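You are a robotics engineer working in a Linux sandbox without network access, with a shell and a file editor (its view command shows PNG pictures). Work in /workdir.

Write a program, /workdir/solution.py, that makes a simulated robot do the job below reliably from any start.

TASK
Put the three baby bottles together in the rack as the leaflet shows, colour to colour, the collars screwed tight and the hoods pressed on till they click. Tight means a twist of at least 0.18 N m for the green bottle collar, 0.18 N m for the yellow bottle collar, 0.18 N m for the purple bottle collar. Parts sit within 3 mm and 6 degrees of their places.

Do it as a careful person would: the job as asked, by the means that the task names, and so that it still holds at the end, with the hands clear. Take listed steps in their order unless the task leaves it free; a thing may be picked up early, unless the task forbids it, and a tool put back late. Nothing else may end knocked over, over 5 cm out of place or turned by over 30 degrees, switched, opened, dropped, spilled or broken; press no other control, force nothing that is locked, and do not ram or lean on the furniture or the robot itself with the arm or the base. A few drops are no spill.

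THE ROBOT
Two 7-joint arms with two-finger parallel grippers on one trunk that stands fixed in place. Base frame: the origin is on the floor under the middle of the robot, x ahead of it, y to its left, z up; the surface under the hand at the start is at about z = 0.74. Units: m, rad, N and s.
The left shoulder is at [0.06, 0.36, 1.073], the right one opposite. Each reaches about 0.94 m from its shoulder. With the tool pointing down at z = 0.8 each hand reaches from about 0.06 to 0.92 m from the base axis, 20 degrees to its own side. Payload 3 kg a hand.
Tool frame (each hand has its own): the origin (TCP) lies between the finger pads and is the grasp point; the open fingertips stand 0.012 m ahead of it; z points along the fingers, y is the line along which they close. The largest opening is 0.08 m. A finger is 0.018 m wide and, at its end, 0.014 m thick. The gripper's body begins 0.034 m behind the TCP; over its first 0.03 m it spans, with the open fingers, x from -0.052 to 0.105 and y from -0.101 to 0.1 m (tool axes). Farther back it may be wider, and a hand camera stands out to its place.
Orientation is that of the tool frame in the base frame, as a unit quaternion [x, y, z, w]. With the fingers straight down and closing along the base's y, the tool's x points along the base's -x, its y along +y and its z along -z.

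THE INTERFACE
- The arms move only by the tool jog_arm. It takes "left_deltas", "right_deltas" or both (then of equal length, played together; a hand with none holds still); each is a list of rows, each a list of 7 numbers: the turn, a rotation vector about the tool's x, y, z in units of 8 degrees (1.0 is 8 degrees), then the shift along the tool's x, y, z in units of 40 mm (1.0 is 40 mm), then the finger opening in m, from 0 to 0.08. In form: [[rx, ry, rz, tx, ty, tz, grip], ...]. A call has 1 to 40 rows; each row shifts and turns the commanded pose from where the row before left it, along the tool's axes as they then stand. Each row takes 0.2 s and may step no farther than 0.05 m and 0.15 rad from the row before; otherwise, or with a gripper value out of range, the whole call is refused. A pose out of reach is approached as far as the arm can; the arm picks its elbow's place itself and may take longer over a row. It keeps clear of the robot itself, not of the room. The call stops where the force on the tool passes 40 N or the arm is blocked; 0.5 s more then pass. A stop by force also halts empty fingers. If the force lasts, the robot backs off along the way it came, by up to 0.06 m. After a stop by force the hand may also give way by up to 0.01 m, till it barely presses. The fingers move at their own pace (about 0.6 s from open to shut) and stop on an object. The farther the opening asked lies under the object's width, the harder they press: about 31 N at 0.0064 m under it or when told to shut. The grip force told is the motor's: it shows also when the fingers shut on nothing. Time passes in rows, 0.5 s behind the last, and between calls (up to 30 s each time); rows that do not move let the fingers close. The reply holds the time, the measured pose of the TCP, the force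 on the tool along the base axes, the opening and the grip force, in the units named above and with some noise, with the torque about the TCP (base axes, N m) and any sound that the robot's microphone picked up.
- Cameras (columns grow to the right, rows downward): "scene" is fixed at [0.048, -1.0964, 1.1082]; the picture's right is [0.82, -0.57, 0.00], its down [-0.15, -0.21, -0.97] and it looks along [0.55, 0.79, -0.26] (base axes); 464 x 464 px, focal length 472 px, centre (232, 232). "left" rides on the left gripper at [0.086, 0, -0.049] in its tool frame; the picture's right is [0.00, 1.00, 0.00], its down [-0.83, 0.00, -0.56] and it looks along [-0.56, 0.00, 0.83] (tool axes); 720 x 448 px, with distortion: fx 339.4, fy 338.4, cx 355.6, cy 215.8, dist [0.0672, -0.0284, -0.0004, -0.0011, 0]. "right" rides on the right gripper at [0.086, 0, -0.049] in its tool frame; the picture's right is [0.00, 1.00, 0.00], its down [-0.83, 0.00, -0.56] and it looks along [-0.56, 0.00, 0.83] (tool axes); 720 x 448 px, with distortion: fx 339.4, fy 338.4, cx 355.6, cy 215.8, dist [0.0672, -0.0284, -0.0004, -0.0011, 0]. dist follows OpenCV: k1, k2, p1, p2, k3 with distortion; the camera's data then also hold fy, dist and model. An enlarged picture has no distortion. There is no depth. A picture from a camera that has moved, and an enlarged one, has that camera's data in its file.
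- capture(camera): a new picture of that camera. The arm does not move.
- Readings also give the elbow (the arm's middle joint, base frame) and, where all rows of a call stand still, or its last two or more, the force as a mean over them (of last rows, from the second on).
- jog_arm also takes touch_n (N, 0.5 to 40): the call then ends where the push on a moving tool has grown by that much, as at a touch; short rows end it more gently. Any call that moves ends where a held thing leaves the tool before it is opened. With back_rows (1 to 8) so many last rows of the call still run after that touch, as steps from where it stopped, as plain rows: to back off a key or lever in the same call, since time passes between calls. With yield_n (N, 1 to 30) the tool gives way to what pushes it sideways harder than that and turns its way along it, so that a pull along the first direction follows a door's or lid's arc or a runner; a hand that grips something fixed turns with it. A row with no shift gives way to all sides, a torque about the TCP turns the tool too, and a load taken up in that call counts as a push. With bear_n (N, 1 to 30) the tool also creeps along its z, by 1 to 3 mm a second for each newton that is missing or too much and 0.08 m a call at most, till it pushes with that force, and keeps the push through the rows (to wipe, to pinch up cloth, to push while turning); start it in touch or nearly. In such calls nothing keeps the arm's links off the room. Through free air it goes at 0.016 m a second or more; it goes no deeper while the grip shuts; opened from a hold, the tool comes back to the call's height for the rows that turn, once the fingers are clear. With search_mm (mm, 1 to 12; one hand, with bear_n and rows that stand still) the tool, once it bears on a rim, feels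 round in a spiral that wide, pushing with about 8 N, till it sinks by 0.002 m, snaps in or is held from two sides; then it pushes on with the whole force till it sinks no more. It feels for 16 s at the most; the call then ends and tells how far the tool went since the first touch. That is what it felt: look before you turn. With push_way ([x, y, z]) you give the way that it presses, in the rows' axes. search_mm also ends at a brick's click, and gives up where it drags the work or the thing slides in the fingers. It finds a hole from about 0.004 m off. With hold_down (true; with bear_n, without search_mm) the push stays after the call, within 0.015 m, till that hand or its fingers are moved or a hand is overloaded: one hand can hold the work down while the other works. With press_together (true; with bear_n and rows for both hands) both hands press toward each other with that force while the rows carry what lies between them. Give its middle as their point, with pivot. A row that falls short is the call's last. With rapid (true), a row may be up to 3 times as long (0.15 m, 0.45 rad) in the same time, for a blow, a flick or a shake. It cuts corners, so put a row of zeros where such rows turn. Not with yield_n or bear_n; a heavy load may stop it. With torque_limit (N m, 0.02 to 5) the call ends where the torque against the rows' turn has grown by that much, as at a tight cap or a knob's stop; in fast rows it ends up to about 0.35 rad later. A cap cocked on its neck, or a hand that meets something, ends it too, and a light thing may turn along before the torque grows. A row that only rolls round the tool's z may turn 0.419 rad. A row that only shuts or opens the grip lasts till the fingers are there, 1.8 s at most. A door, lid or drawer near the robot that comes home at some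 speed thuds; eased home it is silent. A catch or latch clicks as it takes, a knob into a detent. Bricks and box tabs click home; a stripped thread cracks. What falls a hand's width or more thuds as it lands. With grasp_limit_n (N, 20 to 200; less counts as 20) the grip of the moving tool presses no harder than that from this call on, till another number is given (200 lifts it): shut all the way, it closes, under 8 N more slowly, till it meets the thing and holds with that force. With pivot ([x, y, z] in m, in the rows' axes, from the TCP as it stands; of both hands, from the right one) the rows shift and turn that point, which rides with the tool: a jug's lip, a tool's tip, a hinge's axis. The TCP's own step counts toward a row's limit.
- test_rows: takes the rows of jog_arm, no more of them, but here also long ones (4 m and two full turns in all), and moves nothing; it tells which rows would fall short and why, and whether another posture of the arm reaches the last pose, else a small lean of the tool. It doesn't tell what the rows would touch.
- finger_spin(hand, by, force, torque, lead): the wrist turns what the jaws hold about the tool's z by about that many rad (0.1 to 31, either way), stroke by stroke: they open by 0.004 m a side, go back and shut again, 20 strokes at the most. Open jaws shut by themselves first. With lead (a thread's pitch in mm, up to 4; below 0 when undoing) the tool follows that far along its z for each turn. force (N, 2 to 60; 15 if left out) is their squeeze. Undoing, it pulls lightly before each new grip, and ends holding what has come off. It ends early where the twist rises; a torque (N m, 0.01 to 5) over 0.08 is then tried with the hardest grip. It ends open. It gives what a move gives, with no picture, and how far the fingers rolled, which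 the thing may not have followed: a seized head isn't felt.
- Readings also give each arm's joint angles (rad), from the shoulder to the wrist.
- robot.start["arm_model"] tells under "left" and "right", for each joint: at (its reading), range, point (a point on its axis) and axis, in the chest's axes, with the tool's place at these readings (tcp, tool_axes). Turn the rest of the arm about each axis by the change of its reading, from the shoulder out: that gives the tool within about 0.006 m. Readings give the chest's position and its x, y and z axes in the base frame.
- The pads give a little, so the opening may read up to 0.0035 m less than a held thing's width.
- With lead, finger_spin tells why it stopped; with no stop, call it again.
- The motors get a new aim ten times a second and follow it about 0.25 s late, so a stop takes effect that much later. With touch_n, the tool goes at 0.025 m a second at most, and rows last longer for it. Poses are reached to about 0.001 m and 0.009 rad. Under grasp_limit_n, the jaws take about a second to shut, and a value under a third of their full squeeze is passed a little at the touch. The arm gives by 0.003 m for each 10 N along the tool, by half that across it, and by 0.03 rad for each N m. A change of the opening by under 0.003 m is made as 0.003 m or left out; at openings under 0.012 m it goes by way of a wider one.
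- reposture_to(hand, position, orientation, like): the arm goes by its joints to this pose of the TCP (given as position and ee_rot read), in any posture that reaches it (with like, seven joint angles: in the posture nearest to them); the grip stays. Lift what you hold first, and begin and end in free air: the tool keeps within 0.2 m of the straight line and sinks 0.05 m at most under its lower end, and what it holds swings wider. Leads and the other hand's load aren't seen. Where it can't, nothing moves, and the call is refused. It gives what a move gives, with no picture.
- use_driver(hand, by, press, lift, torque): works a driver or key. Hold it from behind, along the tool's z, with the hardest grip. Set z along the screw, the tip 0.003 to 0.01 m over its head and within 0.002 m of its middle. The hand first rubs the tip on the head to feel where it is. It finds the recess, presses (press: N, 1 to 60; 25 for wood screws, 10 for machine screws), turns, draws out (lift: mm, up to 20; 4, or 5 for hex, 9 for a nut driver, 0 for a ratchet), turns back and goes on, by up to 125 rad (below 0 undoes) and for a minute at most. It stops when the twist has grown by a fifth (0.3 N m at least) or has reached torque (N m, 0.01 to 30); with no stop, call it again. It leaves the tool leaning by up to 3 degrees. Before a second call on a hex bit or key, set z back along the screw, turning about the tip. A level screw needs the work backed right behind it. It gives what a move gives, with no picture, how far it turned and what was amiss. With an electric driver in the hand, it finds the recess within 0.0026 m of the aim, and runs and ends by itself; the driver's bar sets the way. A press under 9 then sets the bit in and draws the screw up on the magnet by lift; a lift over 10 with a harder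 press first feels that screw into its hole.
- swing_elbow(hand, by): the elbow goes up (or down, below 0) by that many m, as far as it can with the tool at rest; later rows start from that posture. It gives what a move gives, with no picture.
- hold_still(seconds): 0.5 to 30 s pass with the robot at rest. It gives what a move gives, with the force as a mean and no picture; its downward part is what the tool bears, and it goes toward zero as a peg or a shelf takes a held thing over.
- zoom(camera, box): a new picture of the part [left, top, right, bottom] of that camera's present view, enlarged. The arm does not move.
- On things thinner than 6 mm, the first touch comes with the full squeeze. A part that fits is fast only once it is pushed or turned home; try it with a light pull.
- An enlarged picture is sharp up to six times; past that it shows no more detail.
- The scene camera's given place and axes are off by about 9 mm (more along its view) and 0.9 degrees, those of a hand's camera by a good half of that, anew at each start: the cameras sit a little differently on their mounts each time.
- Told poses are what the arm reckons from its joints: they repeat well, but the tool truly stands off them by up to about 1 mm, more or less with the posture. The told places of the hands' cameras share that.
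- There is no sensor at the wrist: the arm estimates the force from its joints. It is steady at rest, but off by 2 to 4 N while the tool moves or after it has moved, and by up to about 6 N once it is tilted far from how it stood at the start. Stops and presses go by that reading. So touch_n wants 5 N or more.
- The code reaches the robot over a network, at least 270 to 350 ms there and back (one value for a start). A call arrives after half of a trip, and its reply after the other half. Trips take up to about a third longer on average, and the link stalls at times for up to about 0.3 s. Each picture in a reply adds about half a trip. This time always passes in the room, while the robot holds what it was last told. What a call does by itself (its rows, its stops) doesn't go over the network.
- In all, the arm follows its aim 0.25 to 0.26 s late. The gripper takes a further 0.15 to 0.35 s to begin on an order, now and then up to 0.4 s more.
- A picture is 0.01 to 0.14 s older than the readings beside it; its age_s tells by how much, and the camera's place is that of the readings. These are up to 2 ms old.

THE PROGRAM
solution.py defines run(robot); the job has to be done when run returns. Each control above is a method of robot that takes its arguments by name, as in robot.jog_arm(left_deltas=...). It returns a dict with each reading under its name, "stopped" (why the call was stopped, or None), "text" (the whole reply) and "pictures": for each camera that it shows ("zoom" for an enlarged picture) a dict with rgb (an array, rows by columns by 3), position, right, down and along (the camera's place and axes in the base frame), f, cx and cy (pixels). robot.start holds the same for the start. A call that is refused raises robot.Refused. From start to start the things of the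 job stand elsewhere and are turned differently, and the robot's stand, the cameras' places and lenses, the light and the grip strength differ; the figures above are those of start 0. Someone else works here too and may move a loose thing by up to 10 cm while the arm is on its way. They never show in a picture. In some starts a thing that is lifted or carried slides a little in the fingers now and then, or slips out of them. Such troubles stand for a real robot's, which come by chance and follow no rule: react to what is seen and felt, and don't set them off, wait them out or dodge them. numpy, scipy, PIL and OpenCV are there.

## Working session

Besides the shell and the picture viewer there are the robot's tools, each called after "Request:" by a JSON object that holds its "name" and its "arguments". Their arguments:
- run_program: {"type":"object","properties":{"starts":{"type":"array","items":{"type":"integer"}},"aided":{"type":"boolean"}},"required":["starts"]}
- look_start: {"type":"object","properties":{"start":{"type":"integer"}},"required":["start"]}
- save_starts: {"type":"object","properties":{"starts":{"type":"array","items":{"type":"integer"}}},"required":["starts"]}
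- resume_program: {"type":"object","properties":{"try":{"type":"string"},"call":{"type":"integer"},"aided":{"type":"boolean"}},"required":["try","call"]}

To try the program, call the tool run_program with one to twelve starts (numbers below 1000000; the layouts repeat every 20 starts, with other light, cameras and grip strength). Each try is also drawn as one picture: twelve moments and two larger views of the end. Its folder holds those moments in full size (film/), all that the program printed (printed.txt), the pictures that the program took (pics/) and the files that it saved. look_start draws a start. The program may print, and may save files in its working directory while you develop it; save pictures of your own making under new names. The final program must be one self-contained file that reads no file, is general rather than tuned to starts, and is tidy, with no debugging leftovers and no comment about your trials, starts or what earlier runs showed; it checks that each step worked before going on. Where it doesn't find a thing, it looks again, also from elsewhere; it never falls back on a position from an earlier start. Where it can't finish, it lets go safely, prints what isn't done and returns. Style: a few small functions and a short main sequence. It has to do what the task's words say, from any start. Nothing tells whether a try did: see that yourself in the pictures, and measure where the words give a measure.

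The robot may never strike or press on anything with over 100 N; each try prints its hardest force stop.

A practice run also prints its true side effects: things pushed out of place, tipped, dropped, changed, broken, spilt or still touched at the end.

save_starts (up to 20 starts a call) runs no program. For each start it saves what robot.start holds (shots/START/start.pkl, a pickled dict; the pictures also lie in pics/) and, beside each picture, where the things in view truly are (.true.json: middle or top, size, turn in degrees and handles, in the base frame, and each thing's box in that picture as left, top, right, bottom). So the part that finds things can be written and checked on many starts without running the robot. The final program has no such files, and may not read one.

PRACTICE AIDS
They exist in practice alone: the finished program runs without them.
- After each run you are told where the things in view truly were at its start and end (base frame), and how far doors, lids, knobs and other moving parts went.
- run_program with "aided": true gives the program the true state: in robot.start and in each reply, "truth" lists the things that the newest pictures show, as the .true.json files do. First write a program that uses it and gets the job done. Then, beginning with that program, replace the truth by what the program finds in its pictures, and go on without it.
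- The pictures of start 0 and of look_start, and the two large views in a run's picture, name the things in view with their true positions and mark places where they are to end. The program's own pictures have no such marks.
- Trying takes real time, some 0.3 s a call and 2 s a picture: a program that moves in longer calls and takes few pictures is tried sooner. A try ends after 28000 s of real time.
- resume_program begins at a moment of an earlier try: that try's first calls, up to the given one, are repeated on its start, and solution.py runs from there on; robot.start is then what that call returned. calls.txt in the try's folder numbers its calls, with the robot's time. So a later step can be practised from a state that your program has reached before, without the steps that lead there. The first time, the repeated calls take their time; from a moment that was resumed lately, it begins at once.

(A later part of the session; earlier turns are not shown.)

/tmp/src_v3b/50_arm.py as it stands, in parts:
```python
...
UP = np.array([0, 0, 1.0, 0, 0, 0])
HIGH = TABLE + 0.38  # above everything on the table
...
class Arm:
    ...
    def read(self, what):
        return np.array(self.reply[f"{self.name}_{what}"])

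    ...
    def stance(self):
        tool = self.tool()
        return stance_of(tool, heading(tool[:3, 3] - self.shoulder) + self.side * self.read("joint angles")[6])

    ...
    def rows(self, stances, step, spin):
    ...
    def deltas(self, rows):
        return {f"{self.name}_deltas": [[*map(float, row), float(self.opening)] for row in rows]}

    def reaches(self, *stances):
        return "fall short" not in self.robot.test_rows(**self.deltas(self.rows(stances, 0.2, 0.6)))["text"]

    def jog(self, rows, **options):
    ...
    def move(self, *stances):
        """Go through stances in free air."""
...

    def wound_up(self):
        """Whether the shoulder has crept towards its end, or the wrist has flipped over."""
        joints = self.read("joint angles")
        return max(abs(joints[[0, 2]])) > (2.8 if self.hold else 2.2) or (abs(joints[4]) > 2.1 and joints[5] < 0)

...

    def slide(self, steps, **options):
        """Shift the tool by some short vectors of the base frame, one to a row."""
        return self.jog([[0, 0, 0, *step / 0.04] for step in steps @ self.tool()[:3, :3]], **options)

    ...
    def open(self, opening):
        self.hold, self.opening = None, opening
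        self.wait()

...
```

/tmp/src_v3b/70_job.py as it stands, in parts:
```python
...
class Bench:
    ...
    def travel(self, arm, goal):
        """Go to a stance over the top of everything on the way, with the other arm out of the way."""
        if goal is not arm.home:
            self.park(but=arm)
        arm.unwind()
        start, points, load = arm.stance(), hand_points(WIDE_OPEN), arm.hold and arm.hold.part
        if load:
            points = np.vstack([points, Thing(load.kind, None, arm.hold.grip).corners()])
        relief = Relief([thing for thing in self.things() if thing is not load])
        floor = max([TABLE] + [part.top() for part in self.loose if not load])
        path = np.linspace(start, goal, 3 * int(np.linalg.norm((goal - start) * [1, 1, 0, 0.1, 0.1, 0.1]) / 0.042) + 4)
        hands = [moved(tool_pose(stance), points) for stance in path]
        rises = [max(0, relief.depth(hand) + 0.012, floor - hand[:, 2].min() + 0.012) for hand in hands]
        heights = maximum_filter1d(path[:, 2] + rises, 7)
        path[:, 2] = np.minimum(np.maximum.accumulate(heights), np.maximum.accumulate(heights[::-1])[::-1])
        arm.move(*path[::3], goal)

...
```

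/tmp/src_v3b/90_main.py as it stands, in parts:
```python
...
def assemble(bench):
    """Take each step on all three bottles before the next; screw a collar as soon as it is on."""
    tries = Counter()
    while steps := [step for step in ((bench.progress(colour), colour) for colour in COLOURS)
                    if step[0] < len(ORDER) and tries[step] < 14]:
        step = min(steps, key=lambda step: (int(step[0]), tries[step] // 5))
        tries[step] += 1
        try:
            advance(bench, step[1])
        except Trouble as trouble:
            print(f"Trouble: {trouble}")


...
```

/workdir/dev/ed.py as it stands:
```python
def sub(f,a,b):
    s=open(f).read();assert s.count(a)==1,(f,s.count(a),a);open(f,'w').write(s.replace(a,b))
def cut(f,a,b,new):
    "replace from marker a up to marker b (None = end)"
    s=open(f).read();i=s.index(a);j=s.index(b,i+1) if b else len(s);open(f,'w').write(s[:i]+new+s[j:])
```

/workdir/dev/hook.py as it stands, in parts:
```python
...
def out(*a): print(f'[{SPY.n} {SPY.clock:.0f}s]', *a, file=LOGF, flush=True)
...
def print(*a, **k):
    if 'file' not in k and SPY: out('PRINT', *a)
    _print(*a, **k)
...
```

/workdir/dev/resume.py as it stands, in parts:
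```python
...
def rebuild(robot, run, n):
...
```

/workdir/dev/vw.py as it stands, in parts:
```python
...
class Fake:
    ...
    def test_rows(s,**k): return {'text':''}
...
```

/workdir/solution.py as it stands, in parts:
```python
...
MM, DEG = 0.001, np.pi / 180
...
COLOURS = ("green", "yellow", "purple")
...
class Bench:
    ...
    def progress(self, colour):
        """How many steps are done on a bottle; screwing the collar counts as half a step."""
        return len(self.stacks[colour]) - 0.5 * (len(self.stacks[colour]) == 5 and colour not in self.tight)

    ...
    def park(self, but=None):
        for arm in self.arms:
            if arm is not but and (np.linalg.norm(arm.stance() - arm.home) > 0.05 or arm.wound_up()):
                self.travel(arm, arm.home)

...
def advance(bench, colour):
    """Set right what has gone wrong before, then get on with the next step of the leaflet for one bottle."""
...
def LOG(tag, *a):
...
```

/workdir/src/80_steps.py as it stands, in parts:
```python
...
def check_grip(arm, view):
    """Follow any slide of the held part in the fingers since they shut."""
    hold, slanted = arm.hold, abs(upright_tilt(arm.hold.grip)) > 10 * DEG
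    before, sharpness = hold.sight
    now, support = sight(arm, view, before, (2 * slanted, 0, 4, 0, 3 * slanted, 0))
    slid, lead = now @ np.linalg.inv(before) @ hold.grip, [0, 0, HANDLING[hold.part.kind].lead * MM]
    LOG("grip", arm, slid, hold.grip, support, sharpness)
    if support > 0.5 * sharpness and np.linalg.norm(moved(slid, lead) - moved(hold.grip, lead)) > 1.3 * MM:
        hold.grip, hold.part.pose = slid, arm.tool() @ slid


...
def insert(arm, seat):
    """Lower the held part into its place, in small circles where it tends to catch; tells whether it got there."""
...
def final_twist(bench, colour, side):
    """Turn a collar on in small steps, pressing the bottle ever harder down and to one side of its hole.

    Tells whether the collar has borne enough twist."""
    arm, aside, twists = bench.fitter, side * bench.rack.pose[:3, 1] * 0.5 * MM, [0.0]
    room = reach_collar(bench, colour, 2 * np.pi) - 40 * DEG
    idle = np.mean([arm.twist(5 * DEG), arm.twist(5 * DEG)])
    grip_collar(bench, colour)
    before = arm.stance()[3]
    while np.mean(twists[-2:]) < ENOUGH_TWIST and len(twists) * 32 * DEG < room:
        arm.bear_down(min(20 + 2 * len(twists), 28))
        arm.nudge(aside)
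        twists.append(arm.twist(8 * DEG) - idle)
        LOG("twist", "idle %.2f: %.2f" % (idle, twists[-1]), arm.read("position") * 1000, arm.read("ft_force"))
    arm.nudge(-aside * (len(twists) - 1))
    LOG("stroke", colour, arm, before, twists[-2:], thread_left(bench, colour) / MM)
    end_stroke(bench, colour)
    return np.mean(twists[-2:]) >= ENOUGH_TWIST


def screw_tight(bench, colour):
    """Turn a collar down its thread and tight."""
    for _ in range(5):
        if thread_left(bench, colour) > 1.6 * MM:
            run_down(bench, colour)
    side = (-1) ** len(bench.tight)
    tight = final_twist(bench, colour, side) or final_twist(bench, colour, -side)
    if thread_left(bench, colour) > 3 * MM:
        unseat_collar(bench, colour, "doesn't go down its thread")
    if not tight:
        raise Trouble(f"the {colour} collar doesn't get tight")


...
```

```bash
cd /workdir && for d in runs/051_* runs/054_*; do echo "$d rise $(grep -c ' rise ' $d/log.txt) unwind $(grep -c ' unwind ' $d/log.txt) tests $(grep -c '  test' $d/log.txt) other-posture $(grep '  test' $d/log.txt | grep -c 'another post')"; done; grep -h ' rise \| unwind ' runs/054_start16[0139]/log.txt | cut -c1-110 | head -50; grep -h '  test' runs/054_start16[39]/log.txt | cut -c1-200
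```

```text
runs/051_start142 rise 4 unwind 2 tests 9 other-posture 9
runs/051_start144 rise 3 unwind 2 tests 0 other-posture 0
runs/051_start146 rise 5 unwind 2 tests 7 other-posture 7
runs/051_start147 rise 2 unwind 2 tests 0 other-posture 0
runs/051_start148 rise 3 unwind 2 tests 3 other-posture 3
runs/051_start150 rise 10 unwind 9 tests 1 other-posture 1
runs/051_start154 rise 4 unwind 3 tests 0 other-posture 0
runs/051_start155 rise 3 unwind 2 tests 0 other-posture 0
runs/051_start157 rise 4 unwind 4 tests 0 other-posture 0
runs/051_start159 rise 3 unwind 2 tests 0 other-posture 0
runs/054_start160 rise 2 unwind 1 tests 0 other-posture 0
runs/054_start161 rise 4 unwind 3 tests 0 other-posture 0
runs/054_start163 rise 3 unwind 3 tests 2 other-posture 2
runs/054_start165 rise 1 unwind 0 tests 0 other-posture 0
runs/054_start169 rise 2 unwind 2 tests 9 other-posture 9
runs/054_start171 rise 4 unwind 2 tests 0 other-posture 0
runs/054_start172 rise 1 unwind 0 tests 0 other-posture 0
runs/054_start173 rise 7 unwind 3 tests 61 other-posture 61
runs/054_start176 rise 1 unwind 1 tests 0 other-posture 0
runs/054_start178 rise 1 unwind 1 tests 0 other-posture 0
[73 160s] rise right [-1.8 -0.5  2.3  2.   0.5  0.9  0.1] [590.4 -74.8 916. ]
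[76 167s] rise right [-2.5  1.2  2.2  2.4 -0.8  1.6  0.1] [ 361.9 -581.6 1118.4]
[77 169s] unwind right [-2.5  1.2  2.2  2.4 -0.8  1.6  0.1] [ 361.9 -581.1 1120.2]
[193 377s] rise left [ 2.6 -0.8 -2.   2.2 -1.   0.8  1.2] [519.4  80.  843.8]
[259 497s] rise right [ 1.8  0.7 -2.6  2.5  0.4  1.3 -1. ] [ 360.2 -580.  1120. ]
[260 500s] unwind right [ 1.8  0.7 -2.6  2.5  0.4  1.3 -1. ] [ 360.4 -579.9 1120. ]
[301 576s] rise right [ 2.   0.6 -2.7  2.5  0.3  1.3 -0.9] [ 359.4 -579.6 1120.1]
[302 578s] unwind right [ 2.   0.7 -2.7  2.5  0.3  1.3 -0.9] [ 359.4 -579.6 1120.6]
[712 1260s] rise right [ 2.4  0.5 -2.2  2.3  0.2  1.2 -1.6] [ 494.2 -256.  1120.6]
[713 1261s] unwind right [ 2.4  0.5 -2.2  2.3  0.2  1.2 -1.6] [ 494.4 -256.1 1119.4]
[225 422s] rise right [ 2.8 -1.3 -1.8  2.  -1.4  1.3  1.1] [454.9  77.5 817.2]
[226 426s] unwind right [ 2.8 -1.1 -1.3  1.7 -1.   1.7  0.9] [ 456.    76.6 1121.2]
[257 487s] rise right [-2.4 -1.   2.3  1.1  0.7  2.1 -0.1] [ 614.  -202.   930.2]
[258 490s] unwind right [-2.6 -1.   2.3  0.6  0.7  2.6  0.1] [ 614.  -202.6 1120.6]
[958 1578s] rise right [ 1.8  0.7 -2.5  2.5  0.4  1.3 -1. ] [ 361.6 -581.4 1119.7]
[959 1580s] unwind right [ 1.8  0.7 -2.5  2.5  0.4  1.3 -1. ] [ 361.7 -581.1 1119.9]
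[201 378s] rise left [ 2.7 -1.  -1.9  2.  -1.1  1.   0.8] [519.5   0.6 850.1]
[202 381s] unwind left [ 2.5 -0.8 -1.5  1.8 -0.8  1.5  0.6] [ 520.5   -0.8 1120.6]
[258 463s] rise right [-2.6 -1.2  2.2  0.9  1.6  1.9  0.9] [752.5 -94.6 928.8]
[261 470s] unwind right [-2.8 -1.2  2.2  0.5  1.7  2.1  1.3] [ 750.1  -96.2 1113.8]
[223 422s]   test right hand would fall short: row 1, 2 (row 1: joint 1 at its end (1 is at the shoulder); short by 0.065 m and 0.401 rad; another posture of the arm reaches the last pose)
[224 422s]   test right hand would fall short: row 1, 2, 3 (row 1: joint 1 at its end (1 is at the shoulder); short by 0.022 m and 0.192 rad; another posture of the arm reaches the last po
[227 424s]   test right hand would fall short: row 3, 4 (row 3: joint 1, 7 at its end (1 is at the shoulder); short by 0.064 m and 0.314 rad; another posture of the arm reaches the last po
[228 424s]   test right hand would fall short: row 5, 6 (row 5: joint 1 at its end (1 is at the shoulder); short by 0.048 m and 0.489 rad; another posture of the arm reaches the last pose)
[229 424s]   test right hand would fall short: row 3, 4 (row 3: joint 2, 7 at its end (1 is at the shoulder); short by 0.08 m and 0.384 rad; another posture of the arm reaches the last pos
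[230 424s]   test right hand would fall short: row 3, 4 (row 3: joint 1, 7 at its end (1 is at the shoulder); short by 0.057 m and 0.262 rad; another posture of the arm reaches the last po
[231 424s]   test right hand would fall short: row 3, 4 (row 3: joint 1, 7 at its end (1 is at the shoulder); short by 0.043 m and 0.209 rad; another posture of the arm reaches the last po
[254 463s]   test right hand would fall short: row 3, 4 (row 3: joint 1 at its end (1 is at the shoulder); short by 0.069 m and 0.035 rad; another posture of the arm reaches the last pose)
[255 463s]   test right hand would fall short: row 3, 4 (row 3: joint 1 at its end (1 is at the shoulder); short by 0.112 m and 0.035 rad; another posture of the arm reaches the last pose)
[256 463s]   test right hand would fall short: row 6, 7 (row 6: joint 1 at its end (1 is at the shoulder); short by 0.011 m and 0.07 rad; another posture of the arm reaches the last pose)
[257 463s]   test right hand would fall short: row 1, 2, 7, 8 (row 1: the arm is stretched; short by 0.025 m and 0.157 rad; another posture of the arm reaches the last pose)
```

```bash
cd /workdir && grep -h "stroke\|gauge\|twist \|STOP stopped in row . (right hand): the force\|handles" runs/054_start163/log.txt | cut -c1-170 | head -70
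```

```text
[384 723s] stroke green turned 305 [] left 7.0 [592.8 -75.3 882.1] [-2.  -0.4 15.3] w 42.0
[392 735s] gauge green left 4.1 [591.2 -76.2 888.1] [-0.6 -0.2  0.4]
[409 763s] stroke green turned 305 [] left 4.1 [593.  -74.9 879.2] [-2.5 -1.1 19.2] w 41.5
[417 775s] gauge green left 1.5 [591.  -74.8 885.5] [ 0.7 -0.2  1.6]
[439 806s] twist idle -0.03: 0.09 [592.  -74.4 878.6] [-1.4 -0.7 15.2]
[446 815s] twist idle -0.03: 0.07 [592.7 -73.8 878.1] [-0.9  0.1 19.7]
[453 823s] twist idle -0.03: 0.02 [593.  -73.6 876.4] [-2.4 -2.8 22.8]
[457 829s]   STOP stopped in row 1 (right hand): the force on the tool passed its limit at 48 N (the readings are from after the stop) [] {} [0.5934, -0.0733, 0.8767] [-1
[460 832s] twist idle -0.03: -0.02 [593.  -73.4 876.5] [-0.6 -0.3  0.5]
[469 844s] twist idle -0.03: 0.11 [594.9 -73.1 875.9] [-3.6 -3.8 16.2]
[476 853s] twist idle -0.03: 0.07 [595.5 -72.9 875. ] [-5.5 -5.2 25.7]
[481 859s] twist idle -0.03: 0.04 [595.2 -73.4 874.5] [-4.9 -6.1 24.1]
[487 866s] twist idle -0.03: 0.32 [596.  -75.9 875. ] [ -5.9 -12.2  28.4]
[488 867s] stroke green turned 248 [ 4. 32.] left 1.5 [595.9 -76.8 874.7] [-5.6 -7.1 28.5] w 41.3
[497 879s] gauge green left 0.2 [590.8 -75.5 884.2] [ 0.3 -0.8  1.2]
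[519 910s] twist idle 0.11: 0.03 [592.4 -75.  875. ] [-0.2  2.2  9.5]
[527 920s] twist idle 0.11: 0.37 [593.2 -73.7 874.9] [-1.9  2.5 21. ]
[533 928s] twist idle 0.11: 0.37 [594.3 -74.5 874.8] [ 0.1  2.  23.7]
[534 929s] stroke green turned 96 [37. 37.] left 0.2 [594.5 -74.4 874.6] [ 1.3  0.6 25.9] w 41.1
[542 941s] gauge green left -0.4 [591.2 -75.6 883.6] [0.2 0.3 1. ]
[545 944s] handles green ring [594.6 -76.2 827. ] sup 0.61 seen 1.00 pic 545 
[556 961s] handles green ring [593.9 -75.2 827. ] sup 0.62 seen 1.00 pic 556 
[591 1028s] stroke yellow turned 305 [] left 7.0 [ 594.4 -200.   881. ] [-2.7 -0.3 15.1] w 41.7
[598 1040s] gauge yellow left 4.0 [ 593.1 -200.   888. ] [-0.1  0.2  0.7]
[613 1066s] stroke yellow turned 305 [] left 4.0 [ 594.7 -200.   879.1] [-2.  -2.6 18. ] w 40.9
[620 1076s] gauge yellow left 1.5 [ 594.2 -199.9  885.5] [ 1.1 -0.8  0.5]
[642 1108s] twist idle 0.10: -0.07 [ 594.6 -199.8  878.1] [-1.2  0.6 15.1]
[649 1116s] twist idle 0.10: -0.01 [ 594.5 -200.2  876.9] [-3.1 -1.1 21.6]
[655 1124s] twist idle 0.10: -0.08 [ 594.7 -200.4  876.5] [-4.7  0.1 23.5]
[663 1134s] twist idle 0.10: -0.09 [ 595.2 -200.7  876. ] [-7.   0.2 27.1]
[668 1139s] twist idle 0.10: -0.08 [ 595.3 -201.2  875.4] [-6.   0.2 27.2]
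[673 1145s] twist idle 0.10: -0.09 [ 594.9 -201.6  875. ] [-1.9  2.1 26.2]
[678 1150s] twist idle 0.10: -0.09 [ 595.1 -201.4  874.3] [-1.4  3.  24.1]
[682 1155s]   STOP stopped in row 1 (right hand): the force on the tool passed its limit at 40 N (the readings are from after the stop) [] {} [0.5954, -0.2014, 0.8752] [-
[684 1157s] twist idle 0.10: -0.07 [ 595.4 -200.6  875.7] [-1.7  2.5  4.1]
[685 1158s] stroke yellow turned 248 [-9. -7.] left 1.5 [ 594.8 -198.7  875.1] [-1.3 -2.6  5.2] w 41.3
[692 1169s] gauge yellow left 0.4 [ 592.9 -199.9  884.4] [ 1.  -0.7  2.1]
[714 1200s] twist idle 0.13: -0.02 [ 594.  -198.5  875.6] [2.3 0.1 9.5]
[723 1212s] twist idle 0.13: 0.03 [ 595.2 -197.9  873.7] [-1.7 -2.2 25.1]
[728 1218s] twist idle 0.13: 0.14 [ 594.7 -198.1  873.2] [-2.9 -2.7 25.9]
[733 1223s] twist idle 0.13: 0.20 [ 594.1 -197.8  873.3] [-5.9 -3.4 23.4]
[739 1230s] twist idle 0.13: 0.37 [ 594.5 -198.   873.2] [-4.6 -5.4 26.1]
[744 1236s] twist idle 0.13: 0.39 [ 595.2 -198.6  873.3] [-3.4 -5.7 25.8]
[745 1237s] stroke yellow turned 192 [37. 39.] left 0.4 [ 595.3 -198.9  873.3] [-2.6 -0.6 24.6] w 41.3
[754 1250s] gauge yellow left -0.1 [ 593.5 -200.2  883.9] [ 0.5 -1.   0.4]
[757 1253s] handles yellow ring [ 593.9 -199.9  827. ] sup 0.57 seen 1.00 pic 757 
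[768 1270s] handles yellow ring [ 593.3 -199.8  827. ] sup 0.61 seen 1.00 pic 768 
[803 1338s] stroke purple turned 305 [] left 7.0 [ 594.6 -323.3  882.6] [ 1.7  2.  14. ] w 40.9
[810 1348s] gauge purple left 4.5 [ 593.3 -324.7  888.5] [ 0.1 -0.8  1. ]
[825 1374s] stroke purple turned 305 [] left 4.5 [ 594.9 -324.3  879.1] [ 1.  -0.1 14.4] w 40.9
[832 1385s] gauge purple left 2.0 [ 593.4 -324.7  886. ] [ 0.2 -1.2  0.5]
[847 1411s] stroke purple turned 305 [] left 2.0 [ 594.  -324.5  874.7] [ 0.2 -0.1 17.5] w 41.1
[854 1422s] gauge purple left 0.3 [ 592.7 -323.8  884.3] [ 0.9 -0.7  0.7]
[876 1453s] twist idle 0.11: 0.13 [ 594.4 -323.6  874.9] [ 0.3 -1.2 13.3]
[883 1462s] twist idle 0.11: 0.18 [ 594.7 -323.4  873.9] [-2.3 -1.7 23.7]
[888 1468s] twist idle 0.11: 0.46 [ 593.7 -323.3  874. ] [-6.5 -2.4 23.6]
[889 1469s] stroke purple turned 96 [18. 46.] left 0.3 [ 593.6 -323.5  873.9] [-5.   0.4 23.6] w 41.3
[897 1480s] gauge purple left 0.2 [ 593.1 -324.7  884.2] [ 1.  -0.7  1.1]
[900 1483s] handles purple ring [ 592.6 -323.7  827. ] sup 0.61 seen 1.00 pic 900 
[911 1500s] handles purple ring [ 592.7 -322.8  827. ] sup 0.61 seen 1.00 pic 911 
```

```bash
cd /workdir && cat src/20_shapes.py src/30_views.py
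```

```text
# ---------------------------------------------------------------- drawings (mm)
# A shape is a list of (paint, convex pieces); paint None is the thing's own colour.
# A piece of four corners is a patch, seen only from the side where they run anticlockwise.

def round_piece(*circles, sides=32, y=0.0):
    """Convex body of revolution through (radius, height) circles."""
    angles = np.linspace(0, 2 * np.pi, sides, endpoint=False)
    return np.array([[r * np.cos(a), y + r * np.sin(a), z] for r, z in circles for a in angles]) * MM


def box(xs, ys, zs):
    return np.array(list(product(xs, ys, zs))) * MM


def sectors(corners, count):
    """Pieces that sweep the (radius, height) corners once round the axis."""
    step = 2 * np.pi / count
    return [np.array([[r * np.cos(a), r * np.sin(a), z]
                      for a, order in ((k * step, -1), (k * step + step, 1)) for r, z in corners[::order]]) * MM
            for k in range(count)]


def handle_ring():
    legs = [[(25, 44), (25, 49.5), (37.7, 44), (40.2, 49.5)], [(37.7, 44), (40.2, 49.5), (44.5, 39), (50.5, 41)],
            [(44.5, 41), (50.5, 41), (46.3, 24.5), (52.3, 24.5)], [(46.3, 24.5), (52.3, 24.5), (44, 0), (50, 0)]]
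    return sectors([(19, 44), (26, 44), (26, 50), (19, 50)], 24) + [
        np.array([[side * x, y, z] for x, z in leg for y in (-10, 10)]) * MM for leg in legs for side in (-1, 1)]


HOLES = (-125, 0, 125)
SHAPES = {
    "bottle": [(None, sectors([(28.1, 66.2), (28.1, 82)], 32)),
               ("clear", [round_piece((25, 0), (28, 3), (28, 86), (22, 98)), round_piece((18, 98), (18, 118))])],
    "ring": [(None, handle_ring())],
    "straw": [(None, [round_piece((3.5, 0), (3.5, 60)), round_piece((3.5, 59.5), (15.2, 73.5), (15.2, 85.5)),
                      round_piece((18.3, 85.5), (18.3, 87.5)), round_piece((6, 87.5), (6, 99))])],
    "teat": [(None, [round_piece((18.3, 0), (18.3, 2)), round_piece((14.4, 2), (14.4, 12), (5.6, 23)),
                     round_piece((5, 23), (6, 33), (4.5, 36.5), (1, 38))])],
    "collar": [(None, [round_piece((24, 0), (24, 12)), round_piece((21.5, 12), (21.5, 19), (20.5, 20))])],
    "hood": [(None, [round_piece((23.7, 0), (22.9, 35.3), (11.9, 48))])],
    "rack": [("wood", [box((-53.5, 42.5), (-180, 180), (0, 30))]),
             ("hole", [round_piece((28.8, 30), y=y) for y in HOLES])],
    "stand": [("white", [box((-28, 28), (-80, 80), (0, 40))])],
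    "leaflet": [("print", [np.vstack([box((x, x + 3), (-210, 210), (x * 1.73,)) for x in (foot, foot + 15)])
                           for foot in range(0, 150, 15)])],
}
SHAPES["seated straw"] = [(None, SHAPES["straw"][0][1][2:])]
SHAPES["capped teat"] = [(None, [round_piece((14.4, 4), (14.4, 12), (5.6, 23)), SHAPES["teat"][0][1][2]])]
SHAPES["tags"] = [(None, [box((x - 13, x + 13), (y - 30, y + 30), (5, 31)) for x in (-43, 32) for y in HOLES])]
MIDDLE = {"bottle": 59, "ring": 25, "straw": 49.5, "teat": 19, "collar": 10, "hood": 24}
# Ways to rest on the table, as turns about the part's x and y in degrees.
RESTS = {"bottle": [(0, 0), (0, 90)], "ring": [(0, 0), (0, 180), (70, 0)], "straw": [(0, 80)],
         "teat": [(0, 0), (0, 112)], "collar": [(0, 0), (0, 180), (0, 90)], "hood": [(0, 0), (0, 180), (0, 92)]}


def finger_pieces(opening):
    """The two fingers in the tool frame."""
    section = [(0, 12), (0, -6), (14, 12), (27, -21), (27, -34), (11, -34)]
    return [np.array([[x, side * (opening / 2 / MM + y), z] for y, z in section for x in (-10, 10)]) * MM
            for side in (-1, 1)]


@dataclass(eq=False)
class Thing:
    kind: str
    colour: str = None
    pose: np.ndarray = field(default_factory=shift)
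    askew: bool = False  # it leans or lies on something other than the table

    def __str__(self):
        return f"{self.colour} {self.kind}"

    def corners(self):
        return moved(self.pose, np.vstack([piece for _, pieces in SHAPES[self.kind] for piece in pieces]))

    def middle(self):
        return moved(self.pose, [0, 0, MIDDLE.get(self.kind, 0) * MM])

    def top(self):
        return self.corners()[:, 2].max()

    def lean(self):
        return np.arccos(np.clip(self.pose[2, 2], -1, 1))

# ---------------------------------------------------------------- pictures

def paint_maps(rgb):
    """For each paint, how surely each pixel shows it (0 to 1)."""
    level = np.log(rgb + 8)
    red, blue = level[..., 0] - level[..., 1], level[..., 2] - level[..., 1]
    brown = (red > 0.08) & (red < 0.4) & (blue > -0.3) & (blue < -0.08)
    table = np.median(rgb[brown] if brown.mean() > 0.01 else rgb.reshape(-1, 3), axis=0) + 1
    warmth = (rgb[..., 1] - rgb[..., 2] - table[1] + table[2]) / table[1]
    maps = {"green": ramp(red, -0.03, -0.3) * ramp(blue, 0.05, -0.08),
            "yellow": ramp(blue, -0.45, -0.7) * ramp(red, -0.2, -0.05),
            "purple": ramp(blue, 0.1, 0.3) * ramp(red, -0.08, 0.04),
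            "blue": ramp(red, -0.05, -0.3) * ramp(blue, -0.06, 0.04),
            "wood": ramp(warmth, 0.02, 0.22),
            "clear": ramp(blue - red - np.log((table[2] + 8) / (table[0] + 8)), 0.04, 0.26)}
    maps["beige"] = maps["wood"] * (1 - maps["yellow"]) * ramp(red, -0.05, 0.03)
    maps["yellow"] = np.maximum(maps["yellow"], 0.38 * maps["beige"])  # glare makes yellow pale
    maps["white"] = ramp(blue - red, -0.25, -0.1) * ramp(rgb[..., 2] / table[2], 1.1, 1.6)
    maps["print"] = np.maximum.reduce([maps[name] for name in ("white", "wood", "green", "purple")])
    maps["hole"] = 1 - maps["wood"]
    return {name: image.astype(np.float32) for name, image in maps.items()}


class View:
    """One undistorted picture of a hand camera. `eye.pose` is how that camera sits on its mount."""

    def __init__(self, picture, eye, tool, opening):
        self.eye, self.f, self.centre = eye, picture["f"], np.array([picture["cx"], picture["cy"]]) - 0.5
        lens = np.array([[self.f, 0, self.centre[0]], [0, self.f, self.centre[1]], [0, 0, 1]])
        real = lens.copy()
        real[1, 1] = picture.get("fy", self.f)
        rgb = cv2.GaussianBlur(np.asarray(picture["rgb"], np.float32), (0, 0), 0.7)
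        self.shape = rgb.shape[:2]
        grid = cv2.initUndistortRectifyMap(real, np.array(picture.get("dist", np.zeros(5)), float), None, lens,
                                           self.shape[::-1], cv2.CV_32FC1)
        rgb = cv2.remap(rgb, *grid, cv2.INTER_LINEAR, borderMode=cv2.BORDER_REPLICATE)
        self.paint, self.tones = paint_maps(rgb), rgb @ np.float32([[1, 0, 0.05], [-1, -1, 0.05], [0, 1, 0.05]])
        self.told = shift(*picture["position"])
        axes = np.column_stack([picture[name] for name in ("right", "down", "along")])
        self.told[:3, :3] = Rotation.from_matrix(axes).as_matrix()
        inside = cv2.remap(np.ones(self.shape, np.float32), *grid, cv2.INTER_LINEAR) > 0.99
        fingers = self.silhouette(finger_pieces(opening), tool)[0]
        self.open = (inside & (cv2.dilate(fingers, np.ones((eye.blur, eye.blur))) == 0)).astype(np.float32)

    def camera(self):
        return self.told @ self.eye.pose

    def project(self, points):
        """Pixels and depths of points of the base frame."""
        camera = self.camera()
        local = (points - camera[:3, 3]) @ camera[:3, :3]
        depth = local[..., 2]
        return self.centre + self.f * local[..., :2] / np.maximum(depth, 0.02)[..., None], depth

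    def point_at(self, pixel, height):
        """Where the ray through a pixel comes down to a height."""
        camera = self.camera()
        ray = camera[:3, :3] @ [*((pixel - self.centre) / self.f), 1]
        return camera[:3, 3] + ray * (height - camera[2, 3]) / min(ray[2], -0.05)

    @staticmethod
    def sample(image, pixels):
        pixels = pixels.astype(np.float32)
        return cv2.remap(image, pixels[..., 0], pixels[..., 1], cv2.INTER_LINEAR)

    def silhouette(self, pieces, pose):
        """Mask of some pieces, and the corners (base frame) round the outline of each."""
        points = moved(pose, np.vstack(pieces))
        pixels, depth = self.project(points)
        mask, loops, end = np.zeros(self.shape, np.uint8), [], 0
        for piece in pieces:
            start, end = end, end + len(piece)
            flat = pixels[start:end].astype(np.float32)
            if depth[start:end].min() < 0.02 or (len(piece) == 4 and cv2.contourArea(flat, oriented=True) > 0):
                continue
            hull = cv2.convexHull(flat, returnPoints=False)[:, 0]
            cv2.fillConvexPoly(mask, np.round(flat[hull] * 16).astype(np.int32), 1, shift=4)
            loops.append(points[start + hull])
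        return mask, loops

    def cover(self, thing, groups=slice(None)):
        return self.silhouette([p for _, pieces in SHAPES[thing.kind][groups] for p in pieces], thing.pose)[0]

    def hide(self, thing):
        self.open[cv2.dilate(self.cover(thing), np.ones((9, 9))) > 0] = 0

    def outline(self, pieces, pose):
        """Points about 3 pixels apart along the outline, with their pixels and outward normals."""
        mask, loops = self.silhouette(pieces, pose)
        if not mask.any():
            return np.zeros((0, 3)), np.zeros((0, 2)), np.zeros((0, 2))
        first, second = np.vstack(loops), np.vstack([np.roll(loop, -1, axis=0) for loop in loops])
        along = self.project(second)[0] - self.project(first)[0]
        length = np.linalg.norm(along, axis=1) + 1e-6
        ends = np.cumsum(length)
        marks = np.arange(1e-3, ends[-1], 3.0)
        edge = np.searchsorted(ends, marks)
        points = second[edge] + (first - second)[edge] * ((ends[edge] - marks) / length[edge])[:, None]
        pixels, normals = self.project(points)[0], along[edge, ::-1] * [1, -1] / length[edge, None]
        outer = self.sample(mask.astype(np.float32), (pixels + 2 * normals)[None])[0] < 0.4
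        return points[outer], pixels[outer], normals[outer]

    def edges(self, thing, reach, faint=True):
        """For the outline points in sight: point, normal, pixels out to the nearest edge and its strength.

        Also the share of the outline that is in sight. `faint` takes in the outline of clear plastic."""
        steps, found, total = np.arange(-reach - 3, reach + 3.01, 0.25), [np.zeros((0, 7))], 1
        for paint, pieces in (group for group in SHAPES[thing.kind] if faint or group[0] != "clear"):
            points, pixels, normals = self.outline(pieces, thing.pose)
            total += len(points)
            if len(points):
                lines = pixels[:, None] + steps[:, None] * normals[:, None]
                profile = self.sample(self.paint[paint or thing.colour], lines)
                drop = -gaussian_filter1d(profile, 4, order=1, mode="nearest")[:, 12:-12] * 11
                best = np.argmax(drop * (1 - 0.3 * (steps[12:-12] / reach) ** 2), axis=1)
                strength = ramp(drop[np.arange(len(best)), best], 0.08, 0.45)
                contrast = np.linalg.norm(gaussian_filter1d(self.sample(self.tones, lines), 3, 1, 1), axis=2)[:, 12:-12]
                best = np.argmax(contrast * (abs(np.arange(drop.shape[1]) - best[:, None]) <= 7), axis=1)
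                clear = self.sample(self.open, lines[:, 8:-8:4]).min(axis=1) > 0.99
                found.append(np.column_stack([points, normals, steps[12 + best], strength])[clear])
        found = np.vstack(found)
        return found[:, :3], found[:, 3:5], found[:, 5], found[:, 6], len(found) / total

    def support(self, thing):
        """Share of the outline in sight that lies on an edge, and the share that is in sight."""
        _, _, offset, strength, seen = self.edges(thing, 3)
        return (np.mean(strength * ramp(abs(offset), 2.5, 1.25)) if seen else 0.0), seen


@dataclass(eq=False)
class Eye:
    pose: np.ndarray = field(default_factory=shift)
    blur: int = 41  # pixels by which the fingers may show off their drawing


def fit(views, unknowns, reaches=(8, 5, 3, 2)):
    """Move things and camera mounts until the outlines lie on the edges of the pictures.

    unknowns maps each to (frame, spread): it may shift along and turn about the axes
    of that frame by about the six spreads. The frame of a mount is the camera's own."""
    slot = {item: slice(6 * k, 6 * k + 6) for k, item in enumerate(unknowns)}
    spread = np.concatenate([spread for _, spread in unknowns.values()])
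    begin, change = {item: item.pose for item in unknowns}, np.zeros(len(spread))

    def leverage(frame, points, pull):
        return np.hstack([pull @ frame[:3, :3], np.cross(points - frame[:3, 3], pull) @ frame[:3, :3]])

    for reach in np.repeat(reaches, 2):
        normal, right = np.eye(len(spread)), -change.copy()
        for view, thing in product(views, [item for item in unknowns if isinstance(item, Thing)]):
            points, normals, offset, strength, seen = view.edges(thing, reach, faint=False)
            camera, (pixels, depth) = view.camera(), view.project(points)
            slope = np.column_stack([normals * view.f, -np.sum(normals * (pixels - view.centre), axis=1)])
            pull = slope / depth[:, None] @ camera[:3, :3].T
            rows = np.zeros((len(points), len(spread)))
            rows[:, slot[thing]] = leverage(unknowns[thing][0], points, pull)
            if view.eye in slot:
                rows[:, slot[view.eye]] = -leverage(camera, points, pull)
            rows *= spread
            weighted = rows.T * (0.25 * ramp(seen, 0.15, 0.3) * strength / (1 + (2 * offset / reach) ** 2))
            normal += weighted @ rows
            right += weighted @ offset
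        change += np.linalg.solve(normal, right)
        for item, (frame, _) in unknowns.items():
            step = (change * spread)[slot[item]]
            step = shift(*step[:3]) @ turn(*step[3:])
            item.pose = begin[item] @ step if frame is None else frame @ step @ np.linalg.inv(frame) @ begin[item]
```

```bash
cd /workdir && cat src/40_find.py; cat dev/resume.py; cat dev/ed.py
```

```text
# ---------------------------------------------------------------- finding things

MOUNT_SPREAD = np.array([5 * MM, 5 * MM, 8 * MM] + [0.6 * DEG] * 3)
WORK_AREA = (0.2, -0.95), (1.05, 0.95)
# The plan by which each fixture is found: its height, front, back (None if hidden) and half length in mm.
FIXTURES = {"rack": (30, -53.5, 42.5, 180), "leaflet": (0, 0, None, 210), "stand": (40, -28, 28, 80)}
PARTS = [(kind, colour) for kind in ("bottle", "ring", "collar", "hood") for colour in COLOURS]
PARTS += [("straw", "blue"), ("teat", "beige")] * 3


def freedom(thing, doubt=0.01):
    """How a resting thing may be off its supposed pose, for fit()."""
    frame = shift(*thing.middle()) @ turn(z=heading(thing.pose[:3, 2]))
    if thing.askew:
        return frame, np.array([doubt / 3] * 3 + [6 * DEG] * 3)
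    lying = abs(thing.pose[2, 2]) < 0.9
    rocks, spins = lying and thing.kind in ("straw", "ring", "teat"), lying or thing.kind in ("ring", *FIXTURES)
    return frame, np.array([doubt, doubt, rocks * MM, 0, rocks * 2 * DEG, spins * 20 * DEG])


def find_fixture(kind, views, known):
    """Match a fixture to the plan that the pictures give at its height. All stand near the first one."""
    height, front, back, half = FIXTURES[kind]
    cell = 4
    xs, ys = (np.arange(low, high + 0.1, cell * MM) for low, high in zip(*WORK_AREA))
    grid = np.stack(np.meshgrid(xs, ys, TABLE + height * MM, indexing="ij"), axis=-1)[:, :, 0]
    count, total = np.zeros((2, *grid.shape[:2]), np.float32)
    for view in views:
        pixels, sight = view.project(grid)[0], view.open.copy()
        for thing in known:
            sight[view.cover(thing) > 0] = 0
        count += view.sample(sight, pixels)
        total += view.sample(sight * view.paint[SHAPES[kind][0][0]], pixels)
    near = np.linalg.norm(grid - known[0].middle(), axis=-1) < 0.5 if known else 1
    plan, matches, (x, y) = total / (count + 0.3), [], np.mgrid[-65:66, -65:66] * cell
    for yaw in np.arange(-90, 90, 3) * DEG:
        across, along = x * np.cos(yaw) + y * np.sin(yaw), y * np.cos(yaw) - x * np.sin(yaw)
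        beyond = np.maximum.reduce([front - across, across - (back or np.inf), abs(along) - half])
        band = (abs(beyond) < 25) & (across < (back or 25) + 25)
        inner, outer = band & (beyond < 0), band & (beyond > 0)
        match = near * cv2.filter2D(plan, -1, inner / inner.sum() - outer / outer.sum())
        best = np.unravel_index(match.argmax(), match.shape)
        matches.append((match[best], *grid[best][:2], yaw))
    score, x, y, yaw = max(matches)
    thing = Thing(kind, None, shift(x, y, TABLE) @ turn(z=yaw))
    fit(views, {thing: freedom(thing)}, (12, 8, 5))
    return thing, score


def either_way(rack):
    """The two poses of the rack that have the same outline."""
    return rack.pose, rack.pose @ shift(-11 * MM) @ turn(z=np.pi)


def blobs(view, paint, known):
    """Masks of the patches of one paint that no known thing accounts for. `known` starts with the rack and may grow."""
    mask = cv2.morphologyEx((view.paint[paint] * view.open > 0.5).astype(np.uint8), cv2.MORPH_OPEN, np.ones((3, 3)))
    tried, tags = np.zeros_like(mask), view.cover(replace(known[0], kind="tags"))
    while True:
        free = mask & ~tried
        for thing in known:
            if thing.colour == paint or paint == "beige" or thing.kind == "leaflet":
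                free &= ~cv2.dilate(view.cover(thing), np.ones((7, 7)))
        count, labels, stats, centres = cv2.connectedComponentsWithStats(free)
        for k in np.argsort(-stats[1:, cv2.CC_STAT_AREA]) + 1:
            place = view.point_at(centres[k], TABLE + 0.02)
            area = stats[k, cv2.CC_STAT_AREA] * (view.project(place)[1] / view.f / MM) ** 2
            if 250 < area < 9000 and np.all(place[:2] > WORK_AREA[0]) and np.all(place[:2] < WORK_AREA[1]):
                blob, before = (labels == k).astype(np.uint8), len(known)
                if np.mean(tags[blob > 0]) < 0.8:
                    yield blob
                if len(known) > before:
                    break
                tried |= blob
        else:
            return


def centroid(mask):
    moments = cv2.moments(mask, True)
    return np.array([moments["m10"], moments["m01"]]) / max(moments["m00"], 1)


def guess(kind, colour, rest, view, blob):
    """The part in one way of resting, placed and turned to cover a blob best; and how well it does."""
    thing = Thing(kind, colour, turn(rest[0] * DEG, rest[1] * DEG))
    thing.pose = shift(*-thing.middle()[:2], TABLE - thing.corners()[:, 2].min()) @ thing.pose
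    resting, aim, height, trials = thing.pose, centroid(blob), thing.middle()[2], []
    symmetric = rest in ((0, 0), (0, 180))
    place, sight = view.point_at(aim, height), view.open.astype(np.uint8)
    for yaw in np.arange(0, 180 if symmetric else 360, 15) * DEG if kind == "ring" or not symmetric else (0, 0):
        for again in (True, False):
            thing.pose = shift(*place[:2]) @ turn(z=yaw) @ resting
            mask = view.cover(thing, slice(1)) & sight
            if again and mask.any():
                place = place + view.point_at(aim, height) - view.point_at(centroid(mask), height)
        trials.append((cv2.countNonZero(mask & blob) / cv2.countNonZero(mask | blob), thing.pose))
    overlap, thing.pose = max(trials, key=lambda trial: trial[0])
    return thing, overlap


def tumbled(kind, colour, view, blob, views, count=1200):
    """Poses at any angle and height in which a part fills a blob and lies within its colour in all pictures."""
    random, pieces = np.random.default_rng(0), SHAPES[kind][0][1]
    marks = np.array([random.dirichlet(np.full(len(piece), 1 / len(piece))) @ piece for piece in (pieces * 48)[:48]])
    centre, marks = marks.mean(axis=0), marks - marks.mean(axis=0)
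    rim = random.choice(np.argwhere(blob > cv2.erode(blob, None))[:, ::-1], 30)
    turns = Rotation.random(count, random)
    places = np.array([view.point_at(pixel, TABLE + random.uniform(0, 0.14)) for pixel in random.choice(rim, count)])
    places -= turns.apply(random.choice(marks, count))
    gaps = [cv2.distanceTransform(np.uint8(seen.paint[colour] * seen.open < 0.4), cv2.DIST_L2, 3) for seen in views]
    for noise in np.geomspace(1, 0.1, 12):
        turns = Rotation.from_rotvec(random.normal(0, noise * 20 * DEG, (count, 3))) * turns
        places = places + random.normal(0, noise * 6 * MM, (count, 3))
        points = places[:, None] + marks @ turns.as_matrix().transpose(0, 2, 1)
        within = np.mean([seen.sample(np.exp(-gap / (12 * noise)), seen.project(points)[0]) * (points[..., 2] > TABLE)
                          for seen, gap in zip(views, gaps)], axis=(0, 2))
        pixels = view.project(points)[0] @ [1, 1j]
        filled = np.mean(ramp(abs(pixels[:, :, None] - rim @ [1, 1j]).min(axis=1), 25, 5), axis=1)
        best = np.argsort(-within * filled)[:count // 10].repeat(10)
        turns, places = turns[best], places[best]
    for k, flip in product((0, count // 4), (0, np.pi)):
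        yield shift(*places[k]) @ turn(*turns[k].as_rotvec()) @ turn(y=flip) @ shift(*-centre)


def agreement(thing, views):
    """How well the best three pictures bear out a thing's outline."""
    best = sorted((pair for pair in (view.support(thing) for view in views) if pair[1] > 0.4), key=np.prod)[-3:]
    return sum(map(np.prod, best)) / max(0.7, sum(seen for _, seen in best))


def absent(thing, views):
    """Whether the pictures show the place of a thing without its colour."""
    shares = []
    for view in views:
        mask = view.cover(thing, slice(1)) * view.open
        if mask.sum() > 60:
            shares.append(np.sum(mask * view.paint[thing.colour]) / mask.sum())
    return bool(shares) and max(shares) < 0.25


def identify(kinds, colour, blob, view, views, any_way):
    """The part that explains a blob best, and its agreement with the pictures."""
    def rated(thing):
        fit([view], {thing: freedom(thing)}, (6, 3))
        fit(views, {thing: freedom(thing)}, (5, 2))
        score, filled = agreement(thing, views), np.mean(cv2.dilate(view.cover(thing), None)[blob > 0])
        return score + filled - 0.1 * thing.askew, score, thing

    guesses = [guess(kind, colour, rest, view, blob) for kind in kinds for rest in RESTS[kind][:None if any_way else 1]]
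    found = [(0.0, 0.0, None)] + [rated(thing) for thing, overlap in guesses if overlap > 0.35]
    if any_way and max(rating[0] for rating in found) < 1.8:
        found += [rated(Thing(kind, colour, pose, askew=True))
                  for kind in kinds for pose in tumbled(kind, colour, view, blob, views)]
    if DEBUG and len(found)>1: print(colour, view.point_at(centroid(blob), TABLE+.02).round(3), [(t.kind, 'A'*t.askew, int(t.lean()/DEG), float(round(r, 2)), float(round(s, 2))) for r, s, t in sorted(found[1:], key=lambda p:-p[0])[:4]])
    return max(found, key=lambda rating: rating[0])[1:]


def find_parts(wanted, views, known, sure, any_way):
    """Look for the wanted (kind, colour) parts among what the known things don't account for."""
    wanted, things = list(wanted), list(known)
    for view, colour in product(views, sorted({colour for _, colour in wanted})):
        for blob in blobs(view, colour, things):
            if all(paint != colour for _, paint in wanted):
                break
            kinds = sorted({kind for kind, paint in (wanted if any_way else PARTS) if paint == colour})
            score, thing = identify(kinds, colour, blob, view, views, any_way)
            if score > sure and (thing.kind, colour) in wanted and all(
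                    np.linalg.norm(thing.middle() - other.middle()) > 0.008 for other in things):
                things.append(thing)
                wanted.remove((thing.kind, colour))
    return things[len(known):]
DEBUG=0

# ======== resumed experiments ========
def rebuild(robot, run, n):
    global BENCH
    M = pickle.load(open(f'/workdir/runs/{run}/views.pkl', 'rb')); m = M[max(k for k in M if k <= n)]
    first = pickle.load(open(f'/workdir/shots/{int(run.split("start")[1].split("_")[0]) % 20}/start.pkl', 'rb'))
    robot.start = {**first, **robot.start}
    b = BENCH = Bench(robot)
    T = [Thing(*t) for t in m['things']]; b.fixtures = [t for t in T if t.kind not in MIDDLE]; b.rack = b.fixtures[0]; b.seats = dict(m['seats'])
    b.fitter = b.arms[1]; load = None
    for a in b.arms:
        last = M[max(k for k in M if k <= n and M[k]['hand'] == a.name)]; a.eye = Eye(last['eye'], last['blur']); a.opening = float(a.read('gripper_width'))
        if last is m and m['load']:
            load = next(t for t in T if np.allclose(t.pose, m['load'][2])); h = HANDLING[load.kind]
            a.hold = Hold(0, np.linalg.inv(m['tool']) @ load.pose, h.openings[0] * MM, h.widths, True, 0, load, a, stance_of(m['tool'])); a.opening = h.closing * MM
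    for t in sorted((t for t in T if t.kind in MIDDLE), key=lambda t: ORDER.index(t.kind)):
        next((b.stacks[c] for c, s in b.seats.items() if np.linalg.norm((t.middle() - s[:3, 3])[:2]) < .01 and t is not load), b.loose).append(t)
    b.safe_area = cv2.convexHull(np.float32([t[2][:2, 3] for t in M[min(k for k in M if M[k]['seats'])]['things']]))
    return b
def true(name):
    return [(np.array(x['centre']) * 1000, x.get('tilt'), x['yaw']) for x in SPY.truth if name in x['name']]
def state(tag, arm, *names):
    rd = arm.read('position') * 1000, np.degrees(arm.stance()[3:]), 'F', arm.read('ft_force'), 'M', arm.read('moment') * 100, 'w %.1f' % (1000 * arm.read('gripper_width')), arm.reply['stopped']
    arm.look(); out(tag, *rd, *[true(n) for n in names])
def sub(f,a,b):
    s=open(f).read();assert s.count(a)==1,(f,s.count(a),a);open(f,'w').write(s.replace(a,b))
def cut(f,a,b,new):
    "replace from marker a up to marker b (None = end)"
    s=open(f).read();i=s.index(a);j=s.index(b,i+1) if b else len(s);open(f,'w').write(s[:i]+new+s[j:])
```

```bash
cd /workdir && python - <<'E'
import sys; sys.path.insert(0,'dev')
from ed import *
f='src/50_arm.py'
sub(f,'''    def reaches(self, *stances):
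        return "fall short" not in self.robot.test_rows(**self.deltas(self.rows(stances, 0.2, 0.6)))["text"]
''','''    def falls_short(self, stances):
        return "fall short" in self.robot.test_rows(**self.deltas(self.rows(stances, 0.2, 0.6)))["text"]

    def reaches(self, *stances):
        """Whether the arm gets through some stances, if need be after unwinding."""
        return not self.falls_short(stances) or (self.unwind(1.5) and not self.falls_short(stances))
''')
cut(f,'    def wound_up(self):','    def slide(self','''    def wound_up(self, limit=2.2):
        """Whether the shoulder has crept past an angle towards its end, or the wrist has flipped over."""
        joints = self.read("joint angles")
        return max(abs(joints[[0, 2]])) > limit or (abs(joints[4]) > 2.1 and joints[5] < 0)

    def unwind(self, limit):
        """If the arm is wound up, rise; if it stays so, go home into the posture of the start. Tells whether it was."""
        if not self.wound_up(limit):
            return False
        LOG("rise", self.name, self.read("joint angles"), self.read("position") * 1000)
        with suppress(FellShort):
            self.move(self.stance() + UP * (HIGH - self.stance()[2]))
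        with suppress(self.robot.Refused):
            if self.wound_up(limit):
                LOG("unwind", self.name, self.read("joint angles"), self.read("position") * 1000)
                self.reply = self.robot.reposture_to(hand=self.name, position=self.home[:3].tolist(),
                                                     orientation=[0, 1, 0, 0], like=self.posture)
        return True

''')
sub('src/70_job.py','        arm.unwind()\n','        arm.unwind(2.8 if arm.hold else 2.2)\n')
f='src/80_steps.py'
sub(f,'> 1.6 * MM:','> 1.3 * MM:')
sub(f,'    before = arm.stance()[3]\n','')
sub(f,'LOG("stroke", colour, arm, before, twists','LOG("stroke", colour, arm, arm.stance()[3] + (len(twists) - 1) * 32 * DEG, twists')
s=open('src/40_find.py').read().split('\n')
open('src/40_find.py','w').write('\n'.join(l for l in s if 'DEBUG' not in l).rstrip()+'\n')
f='src/90_main.py'
sub(f,'        except Trouble as trouble:\n            print','        except (Trouble, bench.fitter.robot.Refused) as trouble:\n            print')
E
cat > final.py <<'E'
import glob, re
s = ''.join(open(f).read() for f in sorted(glob.glob('/workdir/src/*.py')))
s = '\n'.join(l for l in s.split('\n') if not l.lstrip().startswith('LOG('))
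s = re.sub(r'\n+(# -{60,})', r'\n\n\n\1', s).rstrip() + '\n'
assert 'LOG' not in s and 'DEBUG' not in s
open('/workdir/solution.py', 'w').write(s)
E
python final.py && python -m pyflakes solution.py; python -m pycodestyle --max-line-length=130 solution.py | head; wc solution.py; awk 'length>125' solution.py | wc -l; grep -n "first_in_reach(" solution.py
```

```text
 1641 10017 81126 solution.py
3
909:def first_in_reach(*rankings):
1231:    stance = (first_in_reach(ways_to_put_down(bench, hold, shun)) or hold).stance
1255:    way = first_in_reach(ranked(ways, relief))
1272:    hold = first_in_reach(*map(holds, parts))
1279:    hold = any(holds(part, *neighbours)) and first_in_reach(*map(holds, blocking))
1423:        way = first_in_reach(ranked([replace(hold, cost=0, stance=stance) for stance in stances], relief))
1585:    hold = first_in_reach(*(grasps(arm, part, bench.relief(without=part), True, bench.tried)
python3.13: No module named pyflakes
python3.13: No module named pycodestyle
```

```bash
cd /workdir && cat > /tmp/x.py <<'E'
def _run(robot):
    b = rebuild(robot, '054_start173', 339)
    out([(c, [t.kind for t in s]) for c, s in b.stacks.items()], b.fitter.read('joint angles'))
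    for _ in range(8):
        todo = [c for c in COLOURS if b.progress(c) < 4]
        if not todo: break
        try: advance(b, todo[0])
        except Trouble as t: print('Trouble', t)
    b.park()
E
cat src/*.py dev/hook.py dev/resume.py /tmp/x.py > solution.py; sed -n '338,342p' runs/054_start173/calls.txt | cut -c1-150
python - <<'E'
import ast,re,collections
s=open('/workdir/final.py').read()
import glob
src=''.join(open(f).read() for f in sorted(glob.glob('/workdir/src/*.py')))
src='\n'.join(l for l in src.split('\n') if not l.lstrip().startswith('LOG('))
t=ast.parse(src)
names=collections.Counter(re.findall(r'[A-Za-z_]\w*',src))
for n in ast.walk(t):
    if isinstance(n,(ast.FunctionDef,ast.ClassDef)) and names[n.name]<2: print('unused def',n.name)
    if isinstance(n,ast.alias) and names[n.asname or n.name]<2: print('unused import',n.name)
    if isinstance(n,ast.FunctionDef):
        st={x.id for x in ast.walk(n) if isinstance(x,ast.Name) and isinstance(x.ctx,ast.Store)}|{a.arg for a in n.args.args}
        ld={x.id for x in ast.walk(n) if isinstance(x,ast.Name) and isinstance(x.ctx,ast.Load)}
        if st-ld-{'_','self'}: print('unused var',n.name,st-ld)
for n in t.body:
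    if isinstance(n,ast.Assign):
        for x in ast.walk(n):
            if isinstance(x,ast.Name) and isinstance(x.ctx,ast.Store) and names[x.id]<2: print('unused const',x.id)
for l in src.split('\n'):
    if len(l)>124: print(len(l),l)
E
```

```text
338 605.4 s jog_arm
339 605.7 s capture
340 606.2 s test_rows
341 608.6 s jog_arm
342 612.8 s jog_arm
unused var blobs {'count'}
unused def __str__
unused def __lt__
127         return next((margin for margin, top in zip(MARGINS[::-1], self.widened[::-1]) if np.all(top[cells] < points[:, 2])), 0)
125         places += sorted((centre + offset for offset in ((-0.15, 0), (-0.1, -0.45), (0.15, -0.4), (0.15, 0.4), (-0.1, 0.4))),
125     cost += 0.02 * np.linalg.norm(spots - bench.rack.middle()[:2], axis=1) + 0.02 * ramp(inside, 0.04, 0) + (inside < -0.005)
127                   for back, tilt, yaw, arm in product((0, 0.15, 0.3, 0.45), range(-45, 46, 15), range(0, 360, 15), bench.arms))
127             later = [other for other in bench.loose if other is not part and ORDER.index(other.kind) >= ORDER.index(part.kind)]
```

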